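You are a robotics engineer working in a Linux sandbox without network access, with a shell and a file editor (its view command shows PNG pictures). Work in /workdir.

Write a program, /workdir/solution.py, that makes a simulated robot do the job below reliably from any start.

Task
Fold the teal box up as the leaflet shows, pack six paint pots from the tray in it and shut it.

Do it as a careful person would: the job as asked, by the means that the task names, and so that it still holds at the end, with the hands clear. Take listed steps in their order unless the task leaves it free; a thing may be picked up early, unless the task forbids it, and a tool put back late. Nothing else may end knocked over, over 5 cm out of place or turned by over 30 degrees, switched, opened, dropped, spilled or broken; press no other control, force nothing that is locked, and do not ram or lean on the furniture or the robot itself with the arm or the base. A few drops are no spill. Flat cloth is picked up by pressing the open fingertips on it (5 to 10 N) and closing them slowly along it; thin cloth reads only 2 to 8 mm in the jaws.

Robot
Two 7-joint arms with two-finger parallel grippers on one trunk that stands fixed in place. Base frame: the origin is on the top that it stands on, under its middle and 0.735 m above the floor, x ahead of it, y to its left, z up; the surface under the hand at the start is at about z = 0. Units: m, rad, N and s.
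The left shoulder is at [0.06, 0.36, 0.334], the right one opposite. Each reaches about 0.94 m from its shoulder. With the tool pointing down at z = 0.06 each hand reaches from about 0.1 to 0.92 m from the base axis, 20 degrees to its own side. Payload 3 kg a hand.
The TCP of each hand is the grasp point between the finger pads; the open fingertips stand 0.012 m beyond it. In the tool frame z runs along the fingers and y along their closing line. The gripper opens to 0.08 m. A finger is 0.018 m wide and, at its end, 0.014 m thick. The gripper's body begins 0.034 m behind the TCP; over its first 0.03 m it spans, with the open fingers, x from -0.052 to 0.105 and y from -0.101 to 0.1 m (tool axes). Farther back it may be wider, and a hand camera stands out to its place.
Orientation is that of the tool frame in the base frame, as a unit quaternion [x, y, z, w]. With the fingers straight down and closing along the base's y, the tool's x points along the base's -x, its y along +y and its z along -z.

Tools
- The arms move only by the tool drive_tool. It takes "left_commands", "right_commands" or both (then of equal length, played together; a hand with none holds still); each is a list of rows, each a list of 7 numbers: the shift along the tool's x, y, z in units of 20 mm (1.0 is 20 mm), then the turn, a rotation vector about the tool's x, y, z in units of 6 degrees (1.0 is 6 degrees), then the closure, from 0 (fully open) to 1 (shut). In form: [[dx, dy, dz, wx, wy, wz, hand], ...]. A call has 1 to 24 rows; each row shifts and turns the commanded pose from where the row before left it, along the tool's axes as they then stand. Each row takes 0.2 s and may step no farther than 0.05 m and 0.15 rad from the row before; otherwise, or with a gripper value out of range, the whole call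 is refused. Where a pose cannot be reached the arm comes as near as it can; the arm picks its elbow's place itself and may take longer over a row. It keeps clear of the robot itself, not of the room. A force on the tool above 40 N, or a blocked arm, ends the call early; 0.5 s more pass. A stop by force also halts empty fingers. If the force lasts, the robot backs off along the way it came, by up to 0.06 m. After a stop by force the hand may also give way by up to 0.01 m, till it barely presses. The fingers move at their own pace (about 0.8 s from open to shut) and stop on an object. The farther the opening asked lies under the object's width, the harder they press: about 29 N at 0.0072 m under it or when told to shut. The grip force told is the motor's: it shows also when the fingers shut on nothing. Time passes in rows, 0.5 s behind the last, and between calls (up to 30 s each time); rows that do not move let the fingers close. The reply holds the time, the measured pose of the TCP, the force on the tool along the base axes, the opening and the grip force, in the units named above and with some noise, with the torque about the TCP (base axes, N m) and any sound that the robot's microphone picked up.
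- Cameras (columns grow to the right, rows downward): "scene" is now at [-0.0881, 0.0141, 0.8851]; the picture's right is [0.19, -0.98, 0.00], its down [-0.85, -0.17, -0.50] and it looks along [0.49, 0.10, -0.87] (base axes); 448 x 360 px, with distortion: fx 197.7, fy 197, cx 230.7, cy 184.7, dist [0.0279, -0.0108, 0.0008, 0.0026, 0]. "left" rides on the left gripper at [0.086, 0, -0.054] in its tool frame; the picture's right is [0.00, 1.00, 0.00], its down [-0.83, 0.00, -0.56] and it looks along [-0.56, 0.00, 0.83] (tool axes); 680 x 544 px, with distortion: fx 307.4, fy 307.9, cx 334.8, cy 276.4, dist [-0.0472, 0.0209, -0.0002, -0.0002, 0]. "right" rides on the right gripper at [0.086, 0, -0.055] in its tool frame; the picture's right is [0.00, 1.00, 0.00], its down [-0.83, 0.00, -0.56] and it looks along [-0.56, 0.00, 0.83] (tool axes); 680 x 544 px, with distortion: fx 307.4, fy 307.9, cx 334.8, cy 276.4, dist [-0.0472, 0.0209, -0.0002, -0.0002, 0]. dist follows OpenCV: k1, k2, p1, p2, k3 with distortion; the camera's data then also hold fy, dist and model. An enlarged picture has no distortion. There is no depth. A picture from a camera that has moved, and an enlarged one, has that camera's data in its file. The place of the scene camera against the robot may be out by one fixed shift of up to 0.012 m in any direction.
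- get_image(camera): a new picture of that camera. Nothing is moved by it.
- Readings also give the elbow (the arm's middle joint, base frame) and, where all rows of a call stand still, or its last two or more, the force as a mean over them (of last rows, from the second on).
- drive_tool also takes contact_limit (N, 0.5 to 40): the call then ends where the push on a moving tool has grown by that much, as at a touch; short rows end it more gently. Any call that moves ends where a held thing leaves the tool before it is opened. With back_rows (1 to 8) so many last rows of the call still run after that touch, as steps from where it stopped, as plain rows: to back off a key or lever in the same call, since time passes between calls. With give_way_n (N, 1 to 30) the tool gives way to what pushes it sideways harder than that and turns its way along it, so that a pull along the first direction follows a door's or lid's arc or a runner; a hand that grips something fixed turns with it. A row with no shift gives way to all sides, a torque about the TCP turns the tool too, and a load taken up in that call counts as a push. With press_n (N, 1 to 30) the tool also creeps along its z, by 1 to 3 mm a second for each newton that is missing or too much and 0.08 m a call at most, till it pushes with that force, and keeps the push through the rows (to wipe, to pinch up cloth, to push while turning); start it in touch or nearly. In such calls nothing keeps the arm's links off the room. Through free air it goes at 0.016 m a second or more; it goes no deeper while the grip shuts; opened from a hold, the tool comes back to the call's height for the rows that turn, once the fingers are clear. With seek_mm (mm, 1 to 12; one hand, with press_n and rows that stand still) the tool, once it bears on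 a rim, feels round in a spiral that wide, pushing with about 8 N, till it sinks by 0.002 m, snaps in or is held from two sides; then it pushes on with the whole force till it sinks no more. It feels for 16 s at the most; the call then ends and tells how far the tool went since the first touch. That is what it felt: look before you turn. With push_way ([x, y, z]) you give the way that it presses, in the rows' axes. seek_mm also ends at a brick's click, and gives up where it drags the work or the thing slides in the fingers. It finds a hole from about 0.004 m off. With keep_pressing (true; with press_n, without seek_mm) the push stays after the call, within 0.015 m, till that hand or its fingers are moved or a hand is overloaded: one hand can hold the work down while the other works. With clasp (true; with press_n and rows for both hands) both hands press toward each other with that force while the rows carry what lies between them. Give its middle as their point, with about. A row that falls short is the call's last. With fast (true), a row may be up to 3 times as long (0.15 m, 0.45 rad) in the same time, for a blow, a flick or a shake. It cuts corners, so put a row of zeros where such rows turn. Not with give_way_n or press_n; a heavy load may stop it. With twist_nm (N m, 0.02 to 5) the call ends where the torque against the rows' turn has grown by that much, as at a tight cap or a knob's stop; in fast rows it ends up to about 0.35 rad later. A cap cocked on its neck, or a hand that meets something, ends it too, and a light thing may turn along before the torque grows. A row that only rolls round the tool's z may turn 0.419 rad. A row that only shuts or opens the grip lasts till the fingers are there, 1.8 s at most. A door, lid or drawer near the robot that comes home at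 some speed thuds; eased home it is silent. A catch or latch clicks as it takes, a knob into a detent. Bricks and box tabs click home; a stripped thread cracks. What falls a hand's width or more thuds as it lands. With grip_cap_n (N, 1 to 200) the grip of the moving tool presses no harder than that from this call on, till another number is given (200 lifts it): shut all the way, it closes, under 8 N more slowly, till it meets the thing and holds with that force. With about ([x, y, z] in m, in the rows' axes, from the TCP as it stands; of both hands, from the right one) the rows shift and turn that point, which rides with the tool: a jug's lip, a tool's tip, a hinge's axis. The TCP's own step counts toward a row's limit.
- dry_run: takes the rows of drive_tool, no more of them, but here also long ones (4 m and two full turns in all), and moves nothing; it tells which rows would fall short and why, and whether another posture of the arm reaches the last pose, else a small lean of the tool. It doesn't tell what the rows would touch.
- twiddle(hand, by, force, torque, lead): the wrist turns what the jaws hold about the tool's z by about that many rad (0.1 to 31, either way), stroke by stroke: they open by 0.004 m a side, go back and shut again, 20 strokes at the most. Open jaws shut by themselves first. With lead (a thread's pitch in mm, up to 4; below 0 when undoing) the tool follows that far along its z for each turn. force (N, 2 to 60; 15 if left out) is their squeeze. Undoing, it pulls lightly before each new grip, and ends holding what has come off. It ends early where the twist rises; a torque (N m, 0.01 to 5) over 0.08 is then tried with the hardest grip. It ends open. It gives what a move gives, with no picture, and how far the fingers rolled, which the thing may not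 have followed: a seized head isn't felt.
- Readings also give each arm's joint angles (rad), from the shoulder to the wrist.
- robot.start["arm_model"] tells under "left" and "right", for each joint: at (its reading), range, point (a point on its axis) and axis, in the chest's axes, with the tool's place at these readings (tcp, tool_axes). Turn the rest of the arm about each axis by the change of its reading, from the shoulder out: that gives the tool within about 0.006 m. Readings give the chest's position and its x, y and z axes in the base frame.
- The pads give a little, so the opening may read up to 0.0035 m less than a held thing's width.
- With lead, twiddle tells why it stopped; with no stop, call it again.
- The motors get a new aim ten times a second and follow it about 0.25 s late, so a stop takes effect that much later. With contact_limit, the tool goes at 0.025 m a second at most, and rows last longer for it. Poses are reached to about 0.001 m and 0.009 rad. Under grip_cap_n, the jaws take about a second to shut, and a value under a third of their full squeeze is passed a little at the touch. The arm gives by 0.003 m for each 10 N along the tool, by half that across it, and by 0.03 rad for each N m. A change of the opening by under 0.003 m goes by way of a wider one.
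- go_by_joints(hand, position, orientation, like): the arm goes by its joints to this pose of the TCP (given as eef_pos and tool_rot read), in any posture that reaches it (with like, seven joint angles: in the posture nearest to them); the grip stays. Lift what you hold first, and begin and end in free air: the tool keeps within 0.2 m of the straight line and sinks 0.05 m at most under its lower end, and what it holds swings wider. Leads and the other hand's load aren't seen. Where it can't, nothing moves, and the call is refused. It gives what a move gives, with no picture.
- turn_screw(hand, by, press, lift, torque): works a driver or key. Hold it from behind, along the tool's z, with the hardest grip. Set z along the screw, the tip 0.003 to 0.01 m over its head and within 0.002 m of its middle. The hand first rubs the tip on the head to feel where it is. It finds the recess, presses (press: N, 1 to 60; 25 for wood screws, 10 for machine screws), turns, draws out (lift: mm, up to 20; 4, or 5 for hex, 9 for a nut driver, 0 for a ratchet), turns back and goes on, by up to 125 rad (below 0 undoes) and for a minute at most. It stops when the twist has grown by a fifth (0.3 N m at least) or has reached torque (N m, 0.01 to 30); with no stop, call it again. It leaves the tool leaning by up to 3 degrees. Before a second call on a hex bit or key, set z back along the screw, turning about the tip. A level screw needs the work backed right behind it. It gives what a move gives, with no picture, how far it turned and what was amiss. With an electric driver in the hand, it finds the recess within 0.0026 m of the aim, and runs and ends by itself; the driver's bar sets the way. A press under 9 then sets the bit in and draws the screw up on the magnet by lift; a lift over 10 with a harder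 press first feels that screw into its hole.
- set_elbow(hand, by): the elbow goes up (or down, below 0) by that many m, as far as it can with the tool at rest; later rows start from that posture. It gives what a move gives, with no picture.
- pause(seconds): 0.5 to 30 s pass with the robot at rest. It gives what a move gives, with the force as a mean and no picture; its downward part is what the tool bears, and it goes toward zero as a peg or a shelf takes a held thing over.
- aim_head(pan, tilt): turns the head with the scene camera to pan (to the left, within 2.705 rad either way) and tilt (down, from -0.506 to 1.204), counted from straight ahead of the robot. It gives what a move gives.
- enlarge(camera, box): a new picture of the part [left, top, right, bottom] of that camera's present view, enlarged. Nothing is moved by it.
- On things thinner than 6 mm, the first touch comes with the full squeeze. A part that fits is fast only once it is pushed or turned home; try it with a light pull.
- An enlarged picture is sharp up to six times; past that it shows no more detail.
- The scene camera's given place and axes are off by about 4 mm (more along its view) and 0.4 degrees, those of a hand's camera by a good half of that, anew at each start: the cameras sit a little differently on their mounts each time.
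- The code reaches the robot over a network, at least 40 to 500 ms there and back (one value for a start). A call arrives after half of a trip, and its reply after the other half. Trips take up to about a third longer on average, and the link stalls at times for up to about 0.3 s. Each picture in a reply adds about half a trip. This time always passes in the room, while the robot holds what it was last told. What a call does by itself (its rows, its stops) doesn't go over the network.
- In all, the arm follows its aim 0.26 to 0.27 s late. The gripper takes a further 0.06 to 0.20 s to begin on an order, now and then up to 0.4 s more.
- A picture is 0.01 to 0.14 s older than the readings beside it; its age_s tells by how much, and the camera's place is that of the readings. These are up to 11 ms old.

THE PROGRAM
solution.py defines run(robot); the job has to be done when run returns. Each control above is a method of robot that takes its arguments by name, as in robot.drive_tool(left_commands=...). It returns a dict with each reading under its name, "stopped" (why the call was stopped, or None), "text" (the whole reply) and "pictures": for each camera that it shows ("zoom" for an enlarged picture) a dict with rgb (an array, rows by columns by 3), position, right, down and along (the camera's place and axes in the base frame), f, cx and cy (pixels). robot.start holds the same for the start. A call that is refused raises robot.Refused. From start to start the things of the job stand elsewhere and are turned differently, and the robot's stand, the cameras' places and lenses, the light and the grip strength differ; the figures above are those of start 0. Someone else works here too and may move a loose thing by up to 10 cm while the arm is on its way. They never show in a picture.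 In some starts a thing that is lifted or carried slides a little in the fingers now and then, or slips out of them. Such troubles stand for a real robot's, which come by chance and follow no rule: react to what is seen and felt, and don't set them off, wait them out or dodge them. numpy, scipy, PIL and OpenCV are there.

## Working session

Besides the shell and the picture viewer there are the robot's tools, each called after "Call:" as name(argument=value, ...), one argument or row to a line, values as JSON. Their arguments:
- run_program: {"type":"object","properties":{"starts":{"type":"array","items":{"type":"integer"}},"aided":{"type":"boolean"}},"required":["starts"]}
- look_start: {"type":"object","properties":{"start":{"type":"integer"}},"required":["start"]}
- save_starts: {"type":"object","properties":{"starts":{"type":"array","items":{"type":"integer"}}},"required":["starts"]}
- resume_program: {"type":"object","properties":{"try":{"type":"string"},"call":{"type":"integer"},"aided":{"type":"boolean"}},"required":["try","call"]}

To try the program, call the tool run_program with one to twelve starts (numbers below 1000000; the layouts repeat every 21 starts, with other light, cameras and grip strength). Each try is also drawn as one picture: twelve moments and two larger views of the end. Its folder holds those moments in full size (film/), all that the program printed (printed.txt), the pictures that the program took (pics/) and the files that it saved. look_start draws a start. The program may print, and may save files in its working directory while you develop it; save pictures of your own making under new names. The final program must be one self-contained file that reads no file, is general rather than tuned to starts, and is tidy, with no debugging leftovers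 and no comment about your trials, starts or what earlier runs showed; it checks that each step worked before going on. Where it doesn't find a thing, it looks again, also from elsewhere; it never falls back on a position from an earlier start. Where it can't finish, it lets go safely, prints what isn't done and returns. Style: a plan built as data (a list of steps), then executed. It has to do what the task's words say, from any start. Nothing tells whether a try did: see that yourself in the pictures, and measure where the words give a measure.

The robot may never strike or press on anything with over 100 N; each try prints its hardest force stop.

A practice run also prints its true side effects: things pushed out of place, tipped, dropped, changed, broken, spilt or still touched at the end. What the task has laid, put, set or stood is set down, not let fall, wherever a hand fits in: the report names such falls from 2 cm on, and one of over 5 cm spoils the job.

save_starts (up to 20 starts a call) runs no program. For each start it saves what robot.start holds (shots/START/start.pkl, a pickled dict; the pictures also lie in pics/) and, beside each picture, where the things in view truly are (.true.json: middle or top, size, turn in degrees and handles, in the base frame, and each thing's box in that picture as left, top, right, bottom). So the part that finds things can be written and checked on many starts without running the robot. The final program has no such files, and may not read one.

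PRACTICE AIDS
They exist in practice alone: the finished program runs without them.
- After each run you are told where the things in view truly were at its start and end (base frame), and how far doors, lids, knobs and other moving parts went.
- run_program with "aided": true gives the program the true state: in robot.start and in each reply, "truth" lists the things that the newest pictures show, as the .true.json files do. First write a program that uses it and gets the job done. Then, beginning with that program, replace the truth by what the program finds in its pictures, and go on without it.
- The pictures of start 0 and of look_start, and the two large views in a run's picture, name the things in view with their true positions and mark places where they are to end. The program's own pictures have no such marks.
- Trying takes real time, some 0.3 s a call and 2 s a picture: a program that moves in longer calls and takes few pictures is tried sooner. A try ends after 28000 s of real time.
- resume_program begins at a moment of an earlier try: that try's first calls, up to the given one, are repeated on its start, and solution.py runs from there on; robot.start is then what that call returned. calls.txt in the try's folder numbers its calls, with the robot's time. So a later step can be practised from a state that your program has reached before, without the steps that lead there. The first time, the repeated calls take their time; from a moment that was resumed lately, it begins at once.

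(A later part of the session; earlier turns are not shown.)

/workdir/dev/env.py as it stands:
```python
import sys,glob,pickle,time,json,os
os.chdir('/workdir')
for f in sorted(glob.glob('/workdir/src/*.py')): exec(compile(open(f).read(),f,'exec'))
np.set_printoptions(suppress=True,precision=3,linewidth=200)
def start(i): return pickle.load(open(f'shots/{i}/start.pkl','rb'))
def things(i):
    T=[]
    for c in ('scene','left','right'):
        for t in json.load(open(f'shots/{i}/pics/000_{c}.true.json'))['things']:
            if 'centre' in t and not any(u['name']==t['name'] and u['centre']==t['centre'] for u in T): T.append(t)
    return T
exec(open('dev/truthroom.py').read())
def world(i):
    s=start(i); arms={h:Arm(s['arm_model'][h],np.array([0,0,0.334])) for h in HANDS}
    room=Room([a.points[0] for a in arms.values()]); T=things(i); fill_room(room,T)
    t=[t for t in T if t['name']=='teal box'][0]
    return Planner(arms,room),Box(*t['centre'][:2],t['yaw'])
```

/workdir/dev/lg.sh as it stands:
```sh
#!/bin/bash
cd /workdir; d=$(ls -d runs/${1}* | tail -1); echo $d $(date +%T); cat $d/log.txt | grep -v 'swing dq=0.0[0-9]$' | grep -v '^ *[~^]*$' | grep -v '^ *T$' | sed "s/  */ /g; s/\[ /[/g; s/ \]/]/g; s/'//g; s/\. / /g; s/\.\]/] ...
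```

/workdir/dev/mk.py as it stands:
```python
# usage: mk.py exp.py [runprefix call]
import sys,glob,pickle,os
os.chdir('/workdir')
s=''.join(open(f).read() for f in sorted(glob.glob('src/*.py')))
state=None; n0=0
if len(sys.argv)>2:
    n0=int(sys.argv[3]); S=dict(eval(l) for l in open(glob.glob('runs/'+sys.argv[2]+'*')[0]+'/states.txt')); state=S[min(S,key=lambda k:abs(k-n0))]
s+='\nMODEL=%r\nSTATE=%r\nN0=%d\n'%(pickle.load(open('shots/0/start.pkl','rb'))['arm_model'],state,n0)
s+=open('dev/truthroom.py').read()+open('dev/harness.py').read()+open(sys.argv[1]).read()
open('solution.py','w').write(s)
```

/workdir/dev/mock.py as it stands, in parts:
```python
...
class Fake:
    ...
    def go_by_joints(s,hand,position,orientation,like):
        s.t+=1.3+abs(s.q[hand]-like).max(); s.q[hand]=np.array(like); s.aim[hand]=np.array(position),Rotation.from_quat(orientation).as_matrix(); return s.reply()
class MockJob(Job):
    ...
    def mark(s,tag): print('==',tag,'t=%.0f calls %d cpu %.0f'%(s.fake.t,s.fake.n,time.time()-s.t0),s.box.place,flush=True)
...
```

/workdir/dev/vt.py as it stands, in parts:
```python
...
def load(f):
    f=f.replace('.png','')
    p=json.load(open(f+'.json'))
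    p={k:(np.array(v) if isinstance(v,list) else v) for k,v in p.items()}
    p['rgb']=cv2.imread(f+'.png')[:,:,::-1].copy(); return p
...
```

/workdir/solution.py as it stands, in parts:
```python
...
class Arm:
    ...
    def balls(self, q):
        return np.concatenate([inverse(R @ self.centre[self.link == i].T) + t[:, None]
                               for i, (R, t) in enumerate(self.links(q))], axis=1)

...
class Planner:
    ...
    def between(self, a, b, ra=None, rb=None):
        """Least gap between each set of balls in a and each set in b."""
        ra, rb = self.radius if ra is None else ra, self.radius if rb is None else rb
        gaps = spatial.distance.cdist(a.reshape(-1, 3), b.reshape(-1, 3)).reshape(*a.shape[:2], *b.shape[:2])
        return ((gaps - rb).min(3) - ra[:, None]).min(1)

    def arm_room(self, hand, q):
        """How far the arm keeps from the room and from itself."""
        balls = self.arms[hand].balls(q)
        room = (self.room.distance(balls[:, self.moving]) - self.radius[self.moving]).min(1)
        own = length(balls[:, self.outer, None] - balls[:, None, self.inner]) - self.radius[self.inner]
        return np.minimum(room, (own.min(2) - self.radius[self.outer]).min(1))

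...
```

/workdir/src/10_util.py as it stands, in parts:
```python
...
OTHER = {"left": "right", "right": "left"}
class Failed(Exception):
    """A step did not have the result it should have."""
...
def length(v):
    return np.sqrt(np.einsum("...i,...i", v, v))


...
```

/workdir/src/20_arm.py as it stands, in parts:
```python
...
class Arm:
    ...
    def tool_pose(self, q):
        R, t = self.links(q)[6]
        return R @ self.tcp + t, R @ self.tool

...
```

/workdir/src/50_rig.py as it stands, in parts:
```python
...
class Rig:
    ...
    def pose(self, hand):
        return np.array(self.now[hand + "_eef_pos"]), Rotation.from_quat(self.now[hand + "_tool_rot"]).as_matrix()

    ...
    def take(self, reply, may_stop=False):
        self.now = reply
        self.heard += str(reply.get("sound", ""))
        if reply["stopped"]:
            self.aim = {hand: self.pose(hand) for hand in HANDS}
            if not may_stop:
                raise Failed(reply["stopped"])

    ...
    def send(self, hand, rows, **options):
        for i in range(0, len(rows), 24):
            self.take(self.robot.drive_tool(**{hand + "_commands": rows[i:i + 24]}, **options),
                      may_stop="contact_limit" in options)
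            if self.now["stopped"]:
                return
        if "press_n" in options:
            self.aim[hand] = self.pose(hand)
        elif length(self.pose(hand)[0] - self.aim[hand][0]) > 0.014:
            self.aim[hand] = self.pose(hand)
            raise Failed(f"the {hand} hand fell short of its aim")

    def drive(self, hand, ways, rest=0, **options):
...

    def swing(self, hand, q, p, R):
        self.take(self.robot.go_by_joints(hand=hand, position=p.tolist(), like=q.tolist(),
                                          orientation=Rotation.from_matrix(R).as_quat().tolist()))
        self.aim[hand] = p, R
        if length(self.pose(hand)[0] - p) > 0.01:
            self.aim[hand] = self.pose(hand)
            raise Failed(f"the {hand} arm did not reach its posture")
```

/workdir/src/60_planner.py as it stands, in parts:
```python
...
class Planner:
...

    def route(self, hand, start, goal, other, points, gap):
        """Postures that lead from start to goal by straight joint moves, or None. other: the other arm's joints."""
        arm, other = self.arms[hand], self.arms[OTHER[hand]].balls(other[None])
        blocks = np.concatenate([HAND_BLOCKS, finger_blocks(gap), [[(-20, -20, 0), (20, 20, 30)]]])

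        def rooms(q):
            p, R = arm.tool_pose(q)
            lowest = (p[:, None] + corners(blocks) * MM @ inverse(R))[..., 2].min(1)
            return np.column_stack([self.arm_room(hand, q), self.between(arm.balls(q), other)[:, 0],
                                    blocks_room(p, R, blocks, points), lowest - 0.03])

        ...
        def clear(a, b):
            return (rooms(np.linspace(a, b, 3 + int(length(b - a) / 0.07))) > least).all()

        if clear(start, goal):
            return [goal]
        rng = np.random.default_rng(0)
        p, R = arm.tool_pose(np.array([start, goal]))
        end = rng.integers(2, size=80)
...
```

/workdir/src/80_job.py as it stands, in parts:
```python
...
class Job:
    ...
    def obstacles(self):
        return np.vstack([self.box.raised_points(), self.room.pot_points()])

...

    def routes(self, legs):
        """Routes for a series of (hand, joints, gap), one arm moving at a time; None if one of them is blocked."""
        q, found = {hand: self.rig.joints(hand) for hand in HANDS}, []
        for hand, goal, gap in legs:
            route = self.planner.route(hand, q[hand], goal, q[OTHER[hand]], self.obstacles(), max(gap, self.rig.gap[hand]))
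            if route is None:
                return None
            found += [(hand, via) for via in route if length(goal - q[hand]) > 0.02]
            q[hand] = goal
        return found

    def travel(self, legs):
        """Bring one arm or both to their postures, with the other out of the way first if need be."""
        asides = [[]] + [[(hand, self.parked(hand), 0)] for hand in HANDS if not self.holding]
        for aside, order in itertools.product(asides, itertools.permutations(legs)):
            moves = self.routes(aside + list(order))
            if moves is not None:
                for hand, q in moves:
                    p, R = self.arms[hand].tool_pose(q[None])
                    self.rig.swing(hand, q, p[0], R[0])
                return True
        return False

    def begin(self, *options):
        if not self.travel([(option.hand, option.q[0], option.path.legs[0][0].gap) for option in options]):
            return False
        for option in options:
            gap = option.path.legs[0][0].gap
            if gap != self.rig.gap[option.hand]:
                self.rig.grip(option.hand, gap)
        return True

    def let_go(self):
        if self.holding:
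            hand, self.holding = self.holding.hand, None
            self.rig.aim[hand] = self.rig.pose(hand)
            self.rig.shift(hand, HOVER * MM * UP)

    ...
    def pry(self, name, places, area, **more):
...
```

Call:
resume_program(
  try="024_start11",
  call=48,
  aided=true,
)

```text
start 11: the program ran to its end; ended at 153 s after 17 calls; force stops 0; side effects: none; picture: runs/025_start11/film.png
truly, at the start (base frame, m): teal box middle [0.196, 0.149, 0.002], turned -61.0 degrees; paint pot middle [0.165, -0.119, 0.018], turned -57.0 degrees; teal box inside top [0.197, 0.15, 0.003], turned -61.0 degrees; paint pot middle [0.257, -0.151, 0.018], turned -55.0 degrees; paint pot middle [0.101, -0.149, 0.018], turned -85.0 degrees; paint pot middle [0.13, -0.21, 0.018], turned -71.0 degrees; paint pot middle [0.193, -0.181, 0.018], turned -83.0 degrees; paint pot middle [0.228, -0.09, 0.018], turned -69.0 degrees; folded blue t-shirt middle [0.326, -0.467, 0.031], turned -89.0 degrees; folded green t-shirt middle [0.328, -0.463, 0.01], turned -91.0 degrees; box leaflet middle [0.641, 0.166, 0.133], turned -101.0 degrees; teal box right lid wing middle [0.421, 0.161, 0.002], turned to 0.0 degrees (shut 90.0, open 0.0); teal box right back ear middle [0.338, 0.103, 0.002], turned to 0.0 degrees (shut 90.0, open 0.0)
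truly, at the end (base frame, m): teal box middle [0.303, 0.188, 0.002], turned -14.0 degrees; paint pot middle [0.165, -0.119, 0.018], turned -57.0 degrees; teal box inside top [0.304, 0.189, 0.003], turned -14.0 degrees; paint pot middle [0.257, -0.151, 0.018], turned -55.0 degrees; paint pot middle [0.101, -0.149, 0.018], turned -85.0 degrees; paint pot middle [0.13, -0.21, 0.018], turned -71.0 degrees; paint pot middle [0.193, -0.181, 0.018], turned -83.0 degrees; paint pot middle [0.228, -0.09, 0.018], turned -69.0 degrees; teal box wall top middle [0.271, 0.06, 0.002], turned to -0.0 degrees (shut 90.0, open 0.0); teal box right side middle [0.409, 0.161, 0.002], turned to 1.3 degrees (shut 90.0, open 0.0); teal box front wall middle [0.278, 0.088, 0.002], turned to 0.0 degrees (shut 90.0, open 0.0); teal box inner wall middle [0.264, 0.033, 0.002], turned to -0.0 degrees (shut 90.0, open 0.0); teal box right back ear middle [0.434, 0.259, 0.002], turned to 0.4 degrees (shut 90.0, open 0.0); teal box back wall middle [0.328, 0.287, 0.002], turned to 0.2 degrees (shut 90.0, open 0.0); teal box left front ear middle [0.172, 0.115, 0.006], turned to -0.0 degrees (shut 90.0, open 0.0); teal box right front ear middle [0.384, 0.061, 0.003], turned to 1.0 degrees (shut 90.0, open 0.0)
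truly, parts that move: teal box right lid wing turns from 90 (shut) to 0 (open) degrees: 0 at the start, 0 to 0.5 on the way, 0.5 at the end; teal box right back ear turns from 90 (shut) to 0 (open) degrees: 0 at the start, 0 to 0.4 on the way, 0.4 at the end; teal box left lid wing turns from 90 (shut) to 0 (open) degrees: 0 at the start, 0 to 0.2 on the way, 0.2 at the end; teal box lid flap turns from 90 (shut) to 0 (open) degrees: 0 at the start, 0 to 0 on the way, 0 at the end; teal box lid turns from 90 (shut) to 0 (open) degrees: 0 at the start, -0.3 to 0 on the way, -0.3 at the end; teal box left back ear turns from 90 (shut) to 0 (open) degrees: 0 at the start, 0 to 0 on the way, 0 at the end; teal box back wall turns from 90 (shut) to 0 (open) degrees: -0 at the start, -0.1 to 1.1 on the way, 0.2 at the end; teal box right side turns from 90 (shut) to 0 (open) degrees: -0 at the start, -0.1 to 3.2 on the way, 1.3 at the end
```

```bash
cd /workdir && dev/lg.sh
```

```text
runs/025_start11 16:59:31
ok start 62 min 28 end 62 room 38 dq 2.9 t 106.0
ok start 62 min 51 end 55 room 41 dq 1.0 t 108.2
ok start 55 min 55 end 93 room 31 dq 2.4 t 112.3
ok start 93 min 44 end 55 room 37 dq 4.8 t 119.6
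ok start 56 min 56 end 100 room 39 dq 1.7 t 122.8
ok start 101 min 5 end 5 room 44 dq 2.7 t 127.3
ok start 4 min -2 end 17 room 99 dq 0.6 t 129.2
57 REFUSED go_by_joints it found no way there; nothing moved
no start 17 min 2 end 47 room 48 dq 0.5 t 129.2
58 t132 r swing dq=0.12
ok start 17 min 12 end 105 room 44 dq 1.4 t 132.2
ok start 105 min 43 end 43 room 36 dq 1.4 t 134.9
ok start 43 min 17 end 32 room 48 dq 1.3 t 137.5
ok start 32 min 32 end 34 room 57 dq 1.4 t 140.3
ok start 33 min 32 end 36 room 45 dq 2.0 t 143.9
ok start 36 min 30 end 68 room 45 dq 1.0 t 146.3
ok start 68 min 21 end 46 room 47 dq 2.1 t 150.1
ok start 47 min 15 end 15 room 47 dq 1.3 t 152.6
== end call 65 real 165 cpu 1
```

```bash
cd /workdir && python3 - <<'EOF'
s=open('src/60_planner.py').read()
s=s.replace('''            return (rooms(np.linspace(a, b, 3 + int(length(b - a) / 0.07))) > least).all()

        if clear(start, goal):
            return [goal]
        rng = np.random.default_rng(0)
''','''            q = np.linspace(a, b, 3 + int(length(b - a) / 0.07))
            p = arm.tool_pose(q)[0]
            return (length(p - np.linspace(p[0], p[-1], len(p))).max() < 0.17 and p[:, 2].min() > p[[0, -1], 2].min() - 0.035
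                    and (rooms(q) > least).all())

        if direct and clear(start, goal):
            return [goal]
''').replace("other, points, gap):","other, points, gap, rng, direct):")
open('src/60_planner.py','w').write(s)
s=open('src/80_job.py').read()
s=s.replace("def routes(self, legs):","def routes(self, legs, direct):").replace('''            route = self.planner.route(hand, q[hand], goal, q[OTHER[hand]], self.obstacles(), max(gap, self.rig.gap[hand]))
''','''            if length(goal - q[hand]) < 0.02:
                continue
            route = self.planner.route(hand, q[hand], goal, q[OTHER[hand]], self.obstacles(),
                                       max(gap, self.rig.gap[hand]), self.rng, direct)
''').replace(" for via in route if length(goal - q[hand]) > 0.02]"," for via in route]")
a=s.index("        for aside, order in itertools"); b=s.index("    def begin")
s=s[:a]+'''        for aside, order, direct in itertools.product(asides, itertools.permutations(legs), (True, False)):
            moves = self.routes(aside + list(order), direct)
            if moves is not None and all(self.rig.swing(hand, self.arms[hand], q) for hand, q in moves):
                return True
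        return False

'''+s[b:]
open('src/80_job.py','w').write(s)
s=open('src/50_rig.py').read()
a=s.index("    def swing")
s=s[:a]+'''    def swing(self, hand, arm, q):
        """Go to a posture by the joints; False if the robot will not."""
        (p,), (R,) = arm.tool_pose(q[None])
        try:
            self.take(self.robot.go_by_joints(hand=hand, position=p.tolist(), like=q.tolist(),
                                              orientation=Rotation.from_matrix(R).as_quat().tolist()))
        except self.robot.Refused:
            return False
        self.aim[hand] = p, R
        self.check_aim(hand)
        return True

    def check_aim(self, hand):
        if length(self.pose(hand)[0] - self.aim[hand][0]) > 0.014:
            self.aim[hand] = self.pose(hand)
            raise Failed(f"the {hand} hand fell short of its aim")
'''
s=s.replace('''        elif length(self.pose(hand)[0] - self.aim[hand][0]) > 0.014:
            self.aim[hand] = self.pose(hand)
            raise Failed(f"the {hand} hand fell short of its aim")
''','''        self.check_aim(hand)
''')
open('src/50_rig.py','w').write(s)
EOF
cat > dev/x.py <<'EOF'
def main(j):
    j.pry('left side',(-55,-25,0,25,55),((-55,-60),(10,60)),side_leans=(0,)); j.let_go(); j.mark('pried')
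    j.pry('right side',(-55,-25,0,25,55),((-10,-60),(55,60)),side_leans=(0,),gap=80,out_leans=(3.5,)); j.let_go(); j.mark('pried')
EOF
python3 dev/mock.py dev/x.py 11 024 28 && python3 dev/mk.py dev/x.py 024 28
```

```text
 l c0.50 p[ 4. 26.] cam25 lean[15. 14.] gap0  r c0.11 p[-156.  -55.] cam-90 lean[-0. -0.] gap0 
== pried t=34 calls 19 cpu 2 [  0.3     0.189 -15.   ]
 r c0.03 p[-12. -52.] cam-96 lean[ 0. -6.] gap0  l c0.15 p[102.  55.] cam90 lean[ 3. -0.] gap80 
== pried t=60 calls 34 cpu 5 [  0.3     0.189 -15.   ]
```

Call:
resume_program(
  try="024_start11",
  call=28,
  aided=true,
)

```text
start 11: the program ran to its end; ended at 243 s after 134 calls; force stops 0; side effects: none; picture: runs/026_start11/film.png
truly, at the start (base frame, m): teal box middle [0.196, 0.149, 0.002], turned -61.0 degrees; paint pot middle [0.165, -0.119, 0.018], turned -57.0 degrees; teal box inside top [0.197, 0.15, 0.003], turned -61.0 degrees; paint pot middle [0.257, -0.151, 0.018], turned -55.0 degrees; paint pot middle [0.101, -0.149, 0.018], turned -85.0 degrees; paint pot middle [0.13, -0.21, 0.018], turned -71.0 degrees; paint pot middle [0.193, -0.181, 0.018], turned -83.0 degrees; paint pot middle [0.228, -0.09, 0.018], turned -69.0 degrees; folded blue t-shirt middle [0.326, -0.467, 0.031], turned -89.0 degrees; folded green t-shirt middle [0.328, -0.463, 0.01], turned -91.0 degrees; box leaflet middle [0.641, 0.166, 0.133], turned -101.0 degrees; teal box right lid wing middle [0.421, 0.161, 0.002], turned to 0.0 degrees (shut 90.0, open 0.0); teal box right back ear middle [0.338, 0.103, 0.002], turned to 0.0 degrees (shut 90.0, open 0.0)
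truly, at the end (base frame, m): teal box middle [0.3, 0.189, 0.002], turned -15.0 degrees; paint pot middle [0.165, -0.119, 0.018], turned -57.0 degrees; teal box inside top [0.3, 0.19, 0.003], turned -15.0 degrees; paint pot middle [0.257, -0.151, 0.018], turned -55.0 degrees; paint pot middle [0.101, -0.149, 0.018], turned -85.0 degrees; paint pot middle [0.13, -0.21, 0.018], turned -71.0 degrees; paint pot middle [0.193, -0.181, 0.018], turned -83.0 degrees; paint pot middle [0.228, -0.09, 0.018], turned -69.0 degrees; teal box right front ear middle [0.379, 0.061, 0.003], turned to 1.0 degrees (shut 90.0, open 0.0); teal box back wall middle [0.326, 0.287, 0.002], turned to 0.1 degrees (shut 90.0, open 0.0); teal box right side middle [0.406, 0.16, 0.002], turned to 1.4 degrees (shut 90.0, open 0.0); teal box front wall middle [0.274, 0.09, 0.002], turned to 0.0 degrees (shut 90.0, open 0.0); teal box left side middle [0.194, 0.217, 0.002], turned to 0.7 degrees (shut 90.0, open 0.0); teal box left back ear middle [0.221, 0.315, 0.002], turned to 0.1 degrees (shut 90.0, open 0.0); teal box wall top middle [0.266, 0.062, 0.002], turned to -0.0 degrees (shut 90.0, open 0.0); teal box inner wall middle [0.259, 0.034, 0.002], turned to -0.0 degrees (shut 90.0, open 0.0)
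truly, parts that move: teal box right lid wing turns from 90 (shut) to 0 (open) degrees: 0 at the start, 0 to 0.1 on the way, 0.1 at the end; teal box right back ear turns from 90 (shut) to 0 (open) degrees: 0 at the start, 0 to 0.4 on the way, 0.4 at the end; teal box left lid wing turns from 90 (shut) to 0 (open) degrees: 0 at the start, 0 to 0.2 on the way, 0.1 at the end; teal box lid flap turns from 90 (shut) to 0 (open) degrees: 0 at the start, 0 to 0 on the way, 0 at the end; teal box lid turns from 90 (shut) to 0 (open) degrees: 0 at the start, -0.1 to 0 on the way, -0.1 at the end; teal box left back ear turns from 90 (shut) to 0 (open) degrees: 0 at the start, 0 to 0.1 on the way, 0.1 at the end; teal box back wall turns from 90 (shut) to 0 (open) degrees: -0 at the start, -0.1 to 0.1 on the way, 0.1 at the end; teal box right side turns from 90 (shut) to 0 (open) degrees: -0 at the start, -0.1 to 1.4 on the way, 1.4 at the end
```

```bash
cd /workdir && dev/lg.sh
```

```text
runs/026_start11 17:08:34
 opt l c0.50 p[4 26] cam25 lean[15 14] gap0
 opt r c0.11 p[-156 -55] cam-90 lean[-0 -0] gap0
34 t81 l [3.9 25.8 103] F [-0.2 -0.1 -0.3] o0 h-0
35 t83 r [-156 -55 97.3] F [0 0 -0] o0 h-0
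36 t85 l [3.2 25.5 21.3] F [0.3 0.5 1.1] o0 h-0
37 t86 l [3.4 25.8 17.3] F [-3.1 2.2 15.3] o0 h-0
38 t88 r [-155.1 -54.6 14.9] F [-0.8 -0.1 0.6] o0 h20
39 t90 r [-155.7 -55.1 12.8] F [-0.3 0 0.2] o0 h20
40 t92 r [-147.6 -55.9 12.4] F [-5.2 -0.2 0.2] o0 h20
41 t94 r [-141.9 -56.5 29.6] F [-0.1 -0.4 -0.1] o0 h20
 T @[0.301 0.188 -15]
43 t95 r [-134.7 -54.5 45.4] F [1 -0.6 0.2] o0 h20
 T @[0.301 0.188 -15]
45 t97 r [-120.4 -54.2 55.9] F [-0.5 -0 -0.4] o0 h19
 T @[0.301 0.188 -15]
47 t99 r [-139.8 -54.7 96.9] F [-0.6 -1.3 -0.2] o0 h20
 T @[0.301 0.188 -15]
49 t100 l [3.2 25.4 96.1] F [0.4 0.1 -0.3] o0 h-1
== pried call 49 real 183 cpu 2
 opt r c0.03 p[-12 -52] cam-96 lean[0 -6] gap0
 opt l c0.14 p[102 55] cam90 lean[3 -0] gap80
52 REFUSED go_by_joints it found no way there; nothing moved
56 REFUSED go_by_joints it found no way there; nothing moved
59 REFUSED go_by_joints it found no way there; nothing moved
61 REFUSED go_by_joints it found no way there; nothing moved
63 REFUSED go_by_joints it found no way there; nothing moved
65 REFUSED go_by_joints it found no way there; nothing moved
68 REFUSED go_by_joints it found no way there; nothing moved
74 REFUSED go_by_joints it found no way there; nothing moved
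77 REFUSED go_by_joints it found no way there; nothing moved
81 REFUSED go_by_joints it found no way there; nothing moved
 opt r c0.03 p[-12 -52] cam-96 lean[0 -6] gap0
 opt l c0.15 p[102 55] cam90 lean[3 -0] gap80
82 REFUSED go_by_joints it found no way there; nothing moved
84 REFUSED go_by_joints it found no way there; nothing moved
86 REFUSED go_by_joints it found no way there; nothing moved
89 REFUSED go_by_joints it found no way there; nothing moved
92 REFUSED go_by_joints it found no way there; nothing moved
96 REFUSED go_by_joints it found no way there; nothing moved
98 REFUSED go_by_joints it found no way there; nothing moved
100 REFUSED go_by_joints it found no way there; nothing moved
103 REFUSED go_by_joints it found no way there; nothing moved
108 REFUSED go_by_joints it found no way there; nothing moved
111 REFUSED go_by_joints it found no way there; nothing moved
114 REFUSED go_by_joints it found no way there; nothing moved
 opt r c0.03 p[-12 -52] cam-96 lean[0 -6] gap0
 opt l c0.17 p[102 55] cam90 lean[3 -0] gap80
115 REFUSED go_by_joints it found no way there; nothing moved
117 REFUSED go_by_joints it found no way there; nothing moved
119 REFUSED go_by_joints it found no way there; nothing moved
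121 REFUSED go_by_joints it found no way there; nothing moved
124 REFUSED go_by_joints it found no way there; nothing moved
125 REFUSED go_by_joints it found no way there; nothing moved
126 REFUSED go_by_joints it found no way there; nothing moved
127 REFUSED go_by_joints it found no way there; nothing moved
130 REFUSED go_by_joints it found no way there; nothing moved
135 REFUSED go_by_joints it found no way there; nothing moved
138 REFUSED go_by_joints it found no way there; nothing moved
142 REFUSED go_by_joints it found no way there; nothing moved
 opt l c0.52 p[-17 48] cam117 lean[-5 20] gap0
 opt r c0.02 p[102 -55] cam-90 lean[3 -0] gap80
145 t222 r [102.3 -54.5 96.8] F [0.2 -0 -0.2] o80 h0
146 t224 l [-17.9 48.7 21.6] F [0.4 -0.7 0.9] o0 h-1
147 t226 l [-17.9 48.5 17.3] F [1.1 0.2 15.8] o0 h0
148 t228 r [102.3 -54.7 18.6] F [0.1 0.2 0.3] o80 h20
149 t229 r [101.4 -55.3 16.9] F [0.1 -1 -0.5] o80 h20
150 t230 r [101.4 -55.3 17] F [-0.1 -0 -0.7] o80 h20
151 t232 r [101.4 -55 15.8] F [0.3 0.8 1] o80 h19
152 t233 r [102 -56 15.9] F [0.8 0.2 0.7] o80 h20
153 t235 r [94.5 -55.6 16.6] F [5 -0.4 0.1] o80 h20
154 t236 r [88.4 -56 34.2] F [-0.1 -0.5 -0.8] o80 h20
 T @[0.3 0.189 -15]
156 t238 r [79.3 -55.8 48.7] F [-0.6 -0.3 0.6] o80 h20
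 T @[0.3 0.189 -15]
158 t240 r [65.7 -56 59] F [-0.7 -0.6 0.4] o80 h19
 T @[0.3 0.189 -15]
160 t241 r [85.3 -56.1 97] F [-0.1 -0 0.1] o80 h20
 T @[0.3 0.189 -15]
162 t243 l [-17.8 47.2 96.1] F [0 -0.1 0.5] o0 h0
== pried call 162 real 391 cpu 6
```

```bash
cd /workdir
cat > dev/t7.py <<'EOF'
exec(open('/workdir/dev/env.py').read())
def recs(run):
    f=open(glob.glob('runs/'+run+'*')[0]+'/rec.pkl','rb'); out=[]
    while True:
        try: out.append(pickle.load(f))
        except EOFError: return out
pl,b=world(11); last=None; k=0
for n,name,kw,r in recs(sys.argv[1]):
    if isinstance(r,str) and k<14:
        k+=1; h=kw['hand']; A=pl.arms[h]; q0=np.array(last[h+'_joint angles']); q=np.array(kw['like']); Q=np.linspace(q0,q,30)
        ob=pl.arms[OTHER[h]].balls(np.array([last[OTHER[h]+'_joint angles']])); c=pl.between(A.balls(Q),ob)[:,0]*1e3
        print(n,h[0],np.round(q0,1),np.round(q,1),np.round(kw['position'],2),'%.0f %.0f %.0f room %.0f'%(c[0],c.min(),c[-1],pl.arm_room(h,Q).min()*1e3))
    elif 'left_eef_pos' in r: last=r
EOF
python3 dev/t7.py 026
```

```text
52 r [ 0.6  0.5  0.7  2.2 -0.6  0.6  0.5] [ 1.   0.4  0.1  2.3 -0.1  0.4 -0. ] [0.28 0.14 0.1 ] 38 32 32 room 49
56 r [ 0.6  0.5  0.8  2.2 -0.6  0.6  0.5] [ 1.   0.4  0.1  2.3 -0.1  0.4 -0. ] [0.28 0.14 0.1 ] 34 33 33 room 57
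59 l [-0.3 -0.6 -0.1  2.7 -0.   1.  -0.3] [-0.9  0.2  1.2  2.7 -0.4  0.4 -1.1] [0.41 0.21 0.1 ] 129 33 33 room 91
61 l [-0.4 -0.4  0.1  2.8 -0.   0.8 -0.5] [-0.9  0.2  1.2  2.7 -0.4  0.4 -1.1] [0.41 0.21 0.1 ] 130 33 33 room 91
63 l [-0.3 -0.6 -0.1  2.7 -0.   1.  -0.3] [-0.9  0.2  1.2  2.7 -0.4  0.4 -1.1] [0.41 0.21 0.1 ] 130 33 33 room 91
65 l [-0.8 -0.2  0.7  2.6 -0.1  0.7 -0.9] [-0.9  0.2  1.2  2.7 -0.4  0.4 -1.1] [0.41 0.21 0.1 ] 132 33 33 room 83
68 l [-0.8 -0.2  0.7  2.6 -0.1  0.7 -0.9] [-0.9  0.2  1.2  2.7 -0.4  0.4 -1.1] [0.41 0.21 0.1 ] 131 34 34 room 83
74 l [-0.8  0.3  1.1  2.5 -0.4  0.6 -1.2] [-0.9  0.2  1.2  2.7 -0.4  0.4 -1.1] [0.41 0.21 0.1 ] 74 34 34 room 50
77 r [-0.1 -0.7 -0.1  2.8 -0.   1.1 -0.1] [ 1.   0.4  0.1  2.3 -0.1  0.4 -0. ] [0.28 0.14 0.1 ] 478 32 32 room 94
81 r [ 1.   0.1  0.2  2.5 -0.   0.5 -0. ] [ 1.   0.4  0.1  2.3 -0.1  0.4 -0. ] [0.28 0.14 0.1 ] 85 33 33 room 69
82 r [ 1.   0.1  0.2  2.5 -0.   0.5 -0. ] [ 1.   0.4  0.1  2.3 -0.1  0.4 -0. ] [0.28 0.14 0.1 ] 85 33 33 room 69
84 r [ 1.   0.1  0.2  2.4 -0.   0.5 -0.1] [ 1.   0.4  0.1  2.3 -0.1  0.4 -0. ] [0.28 0.14 0.1 ] 80 33 33 room 80
86 r [ 1.   0.1  0.2  2.4 -0.   0.5 -0.1] [ 1.   0.4  0.1  2.3 -0.1  0.4 -0. ] [0.28 0.14 0.1 ] 79 33 33 room 80
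89 r [ 1.   0.1  0.2  2.4 -0.   0.5 -0.1] [ 1.1  0.3  0.1  2.3 -0.1  0.4  0. ] [0.26 0.14 0.12] 80 46 46 room 80
```

```bash
cd /workdir && ls && wc -l src/* dev/*.py
```

```text
dev
my
pics
runs
shots
solution.py
src
start0
   64 src/10_util.py
  146 src/20_arm.py
  166 src/30_box.py
   87 src/50_rig.py
  159 src/60_planner.py
  169 src/70_moves.py
  158 src/80_job.py
   20 dev/base.py
   40 dev/e1.py
   23 dev/e10.py
   27 dev/e2.py
   12 dev/e3.py
   29 dev/e4.py
   17 dev/e5.py
   17 dev/e6.py
   25 dev/e7.py
   32 dev/e8.py
   11 dev/e9.py
   17 dev/env.py
   70 dev/harness.py
   21 dev/kin.py
   90 dev/lib1.py
   10 dev/mk.py
   50 dev/mock.py
   11 dev/mont.py
   13 dev/t1.py
   16 dev/t2.py
   23 dev/t3.py
   15 dev/t4.py
   24 dev/t5.py
   18 dev/t6.py
   13 dev/t7.py
    6 dev/truthroom.py
   13 dev/vt.py
    3 dev/x.py
 1615 total
```

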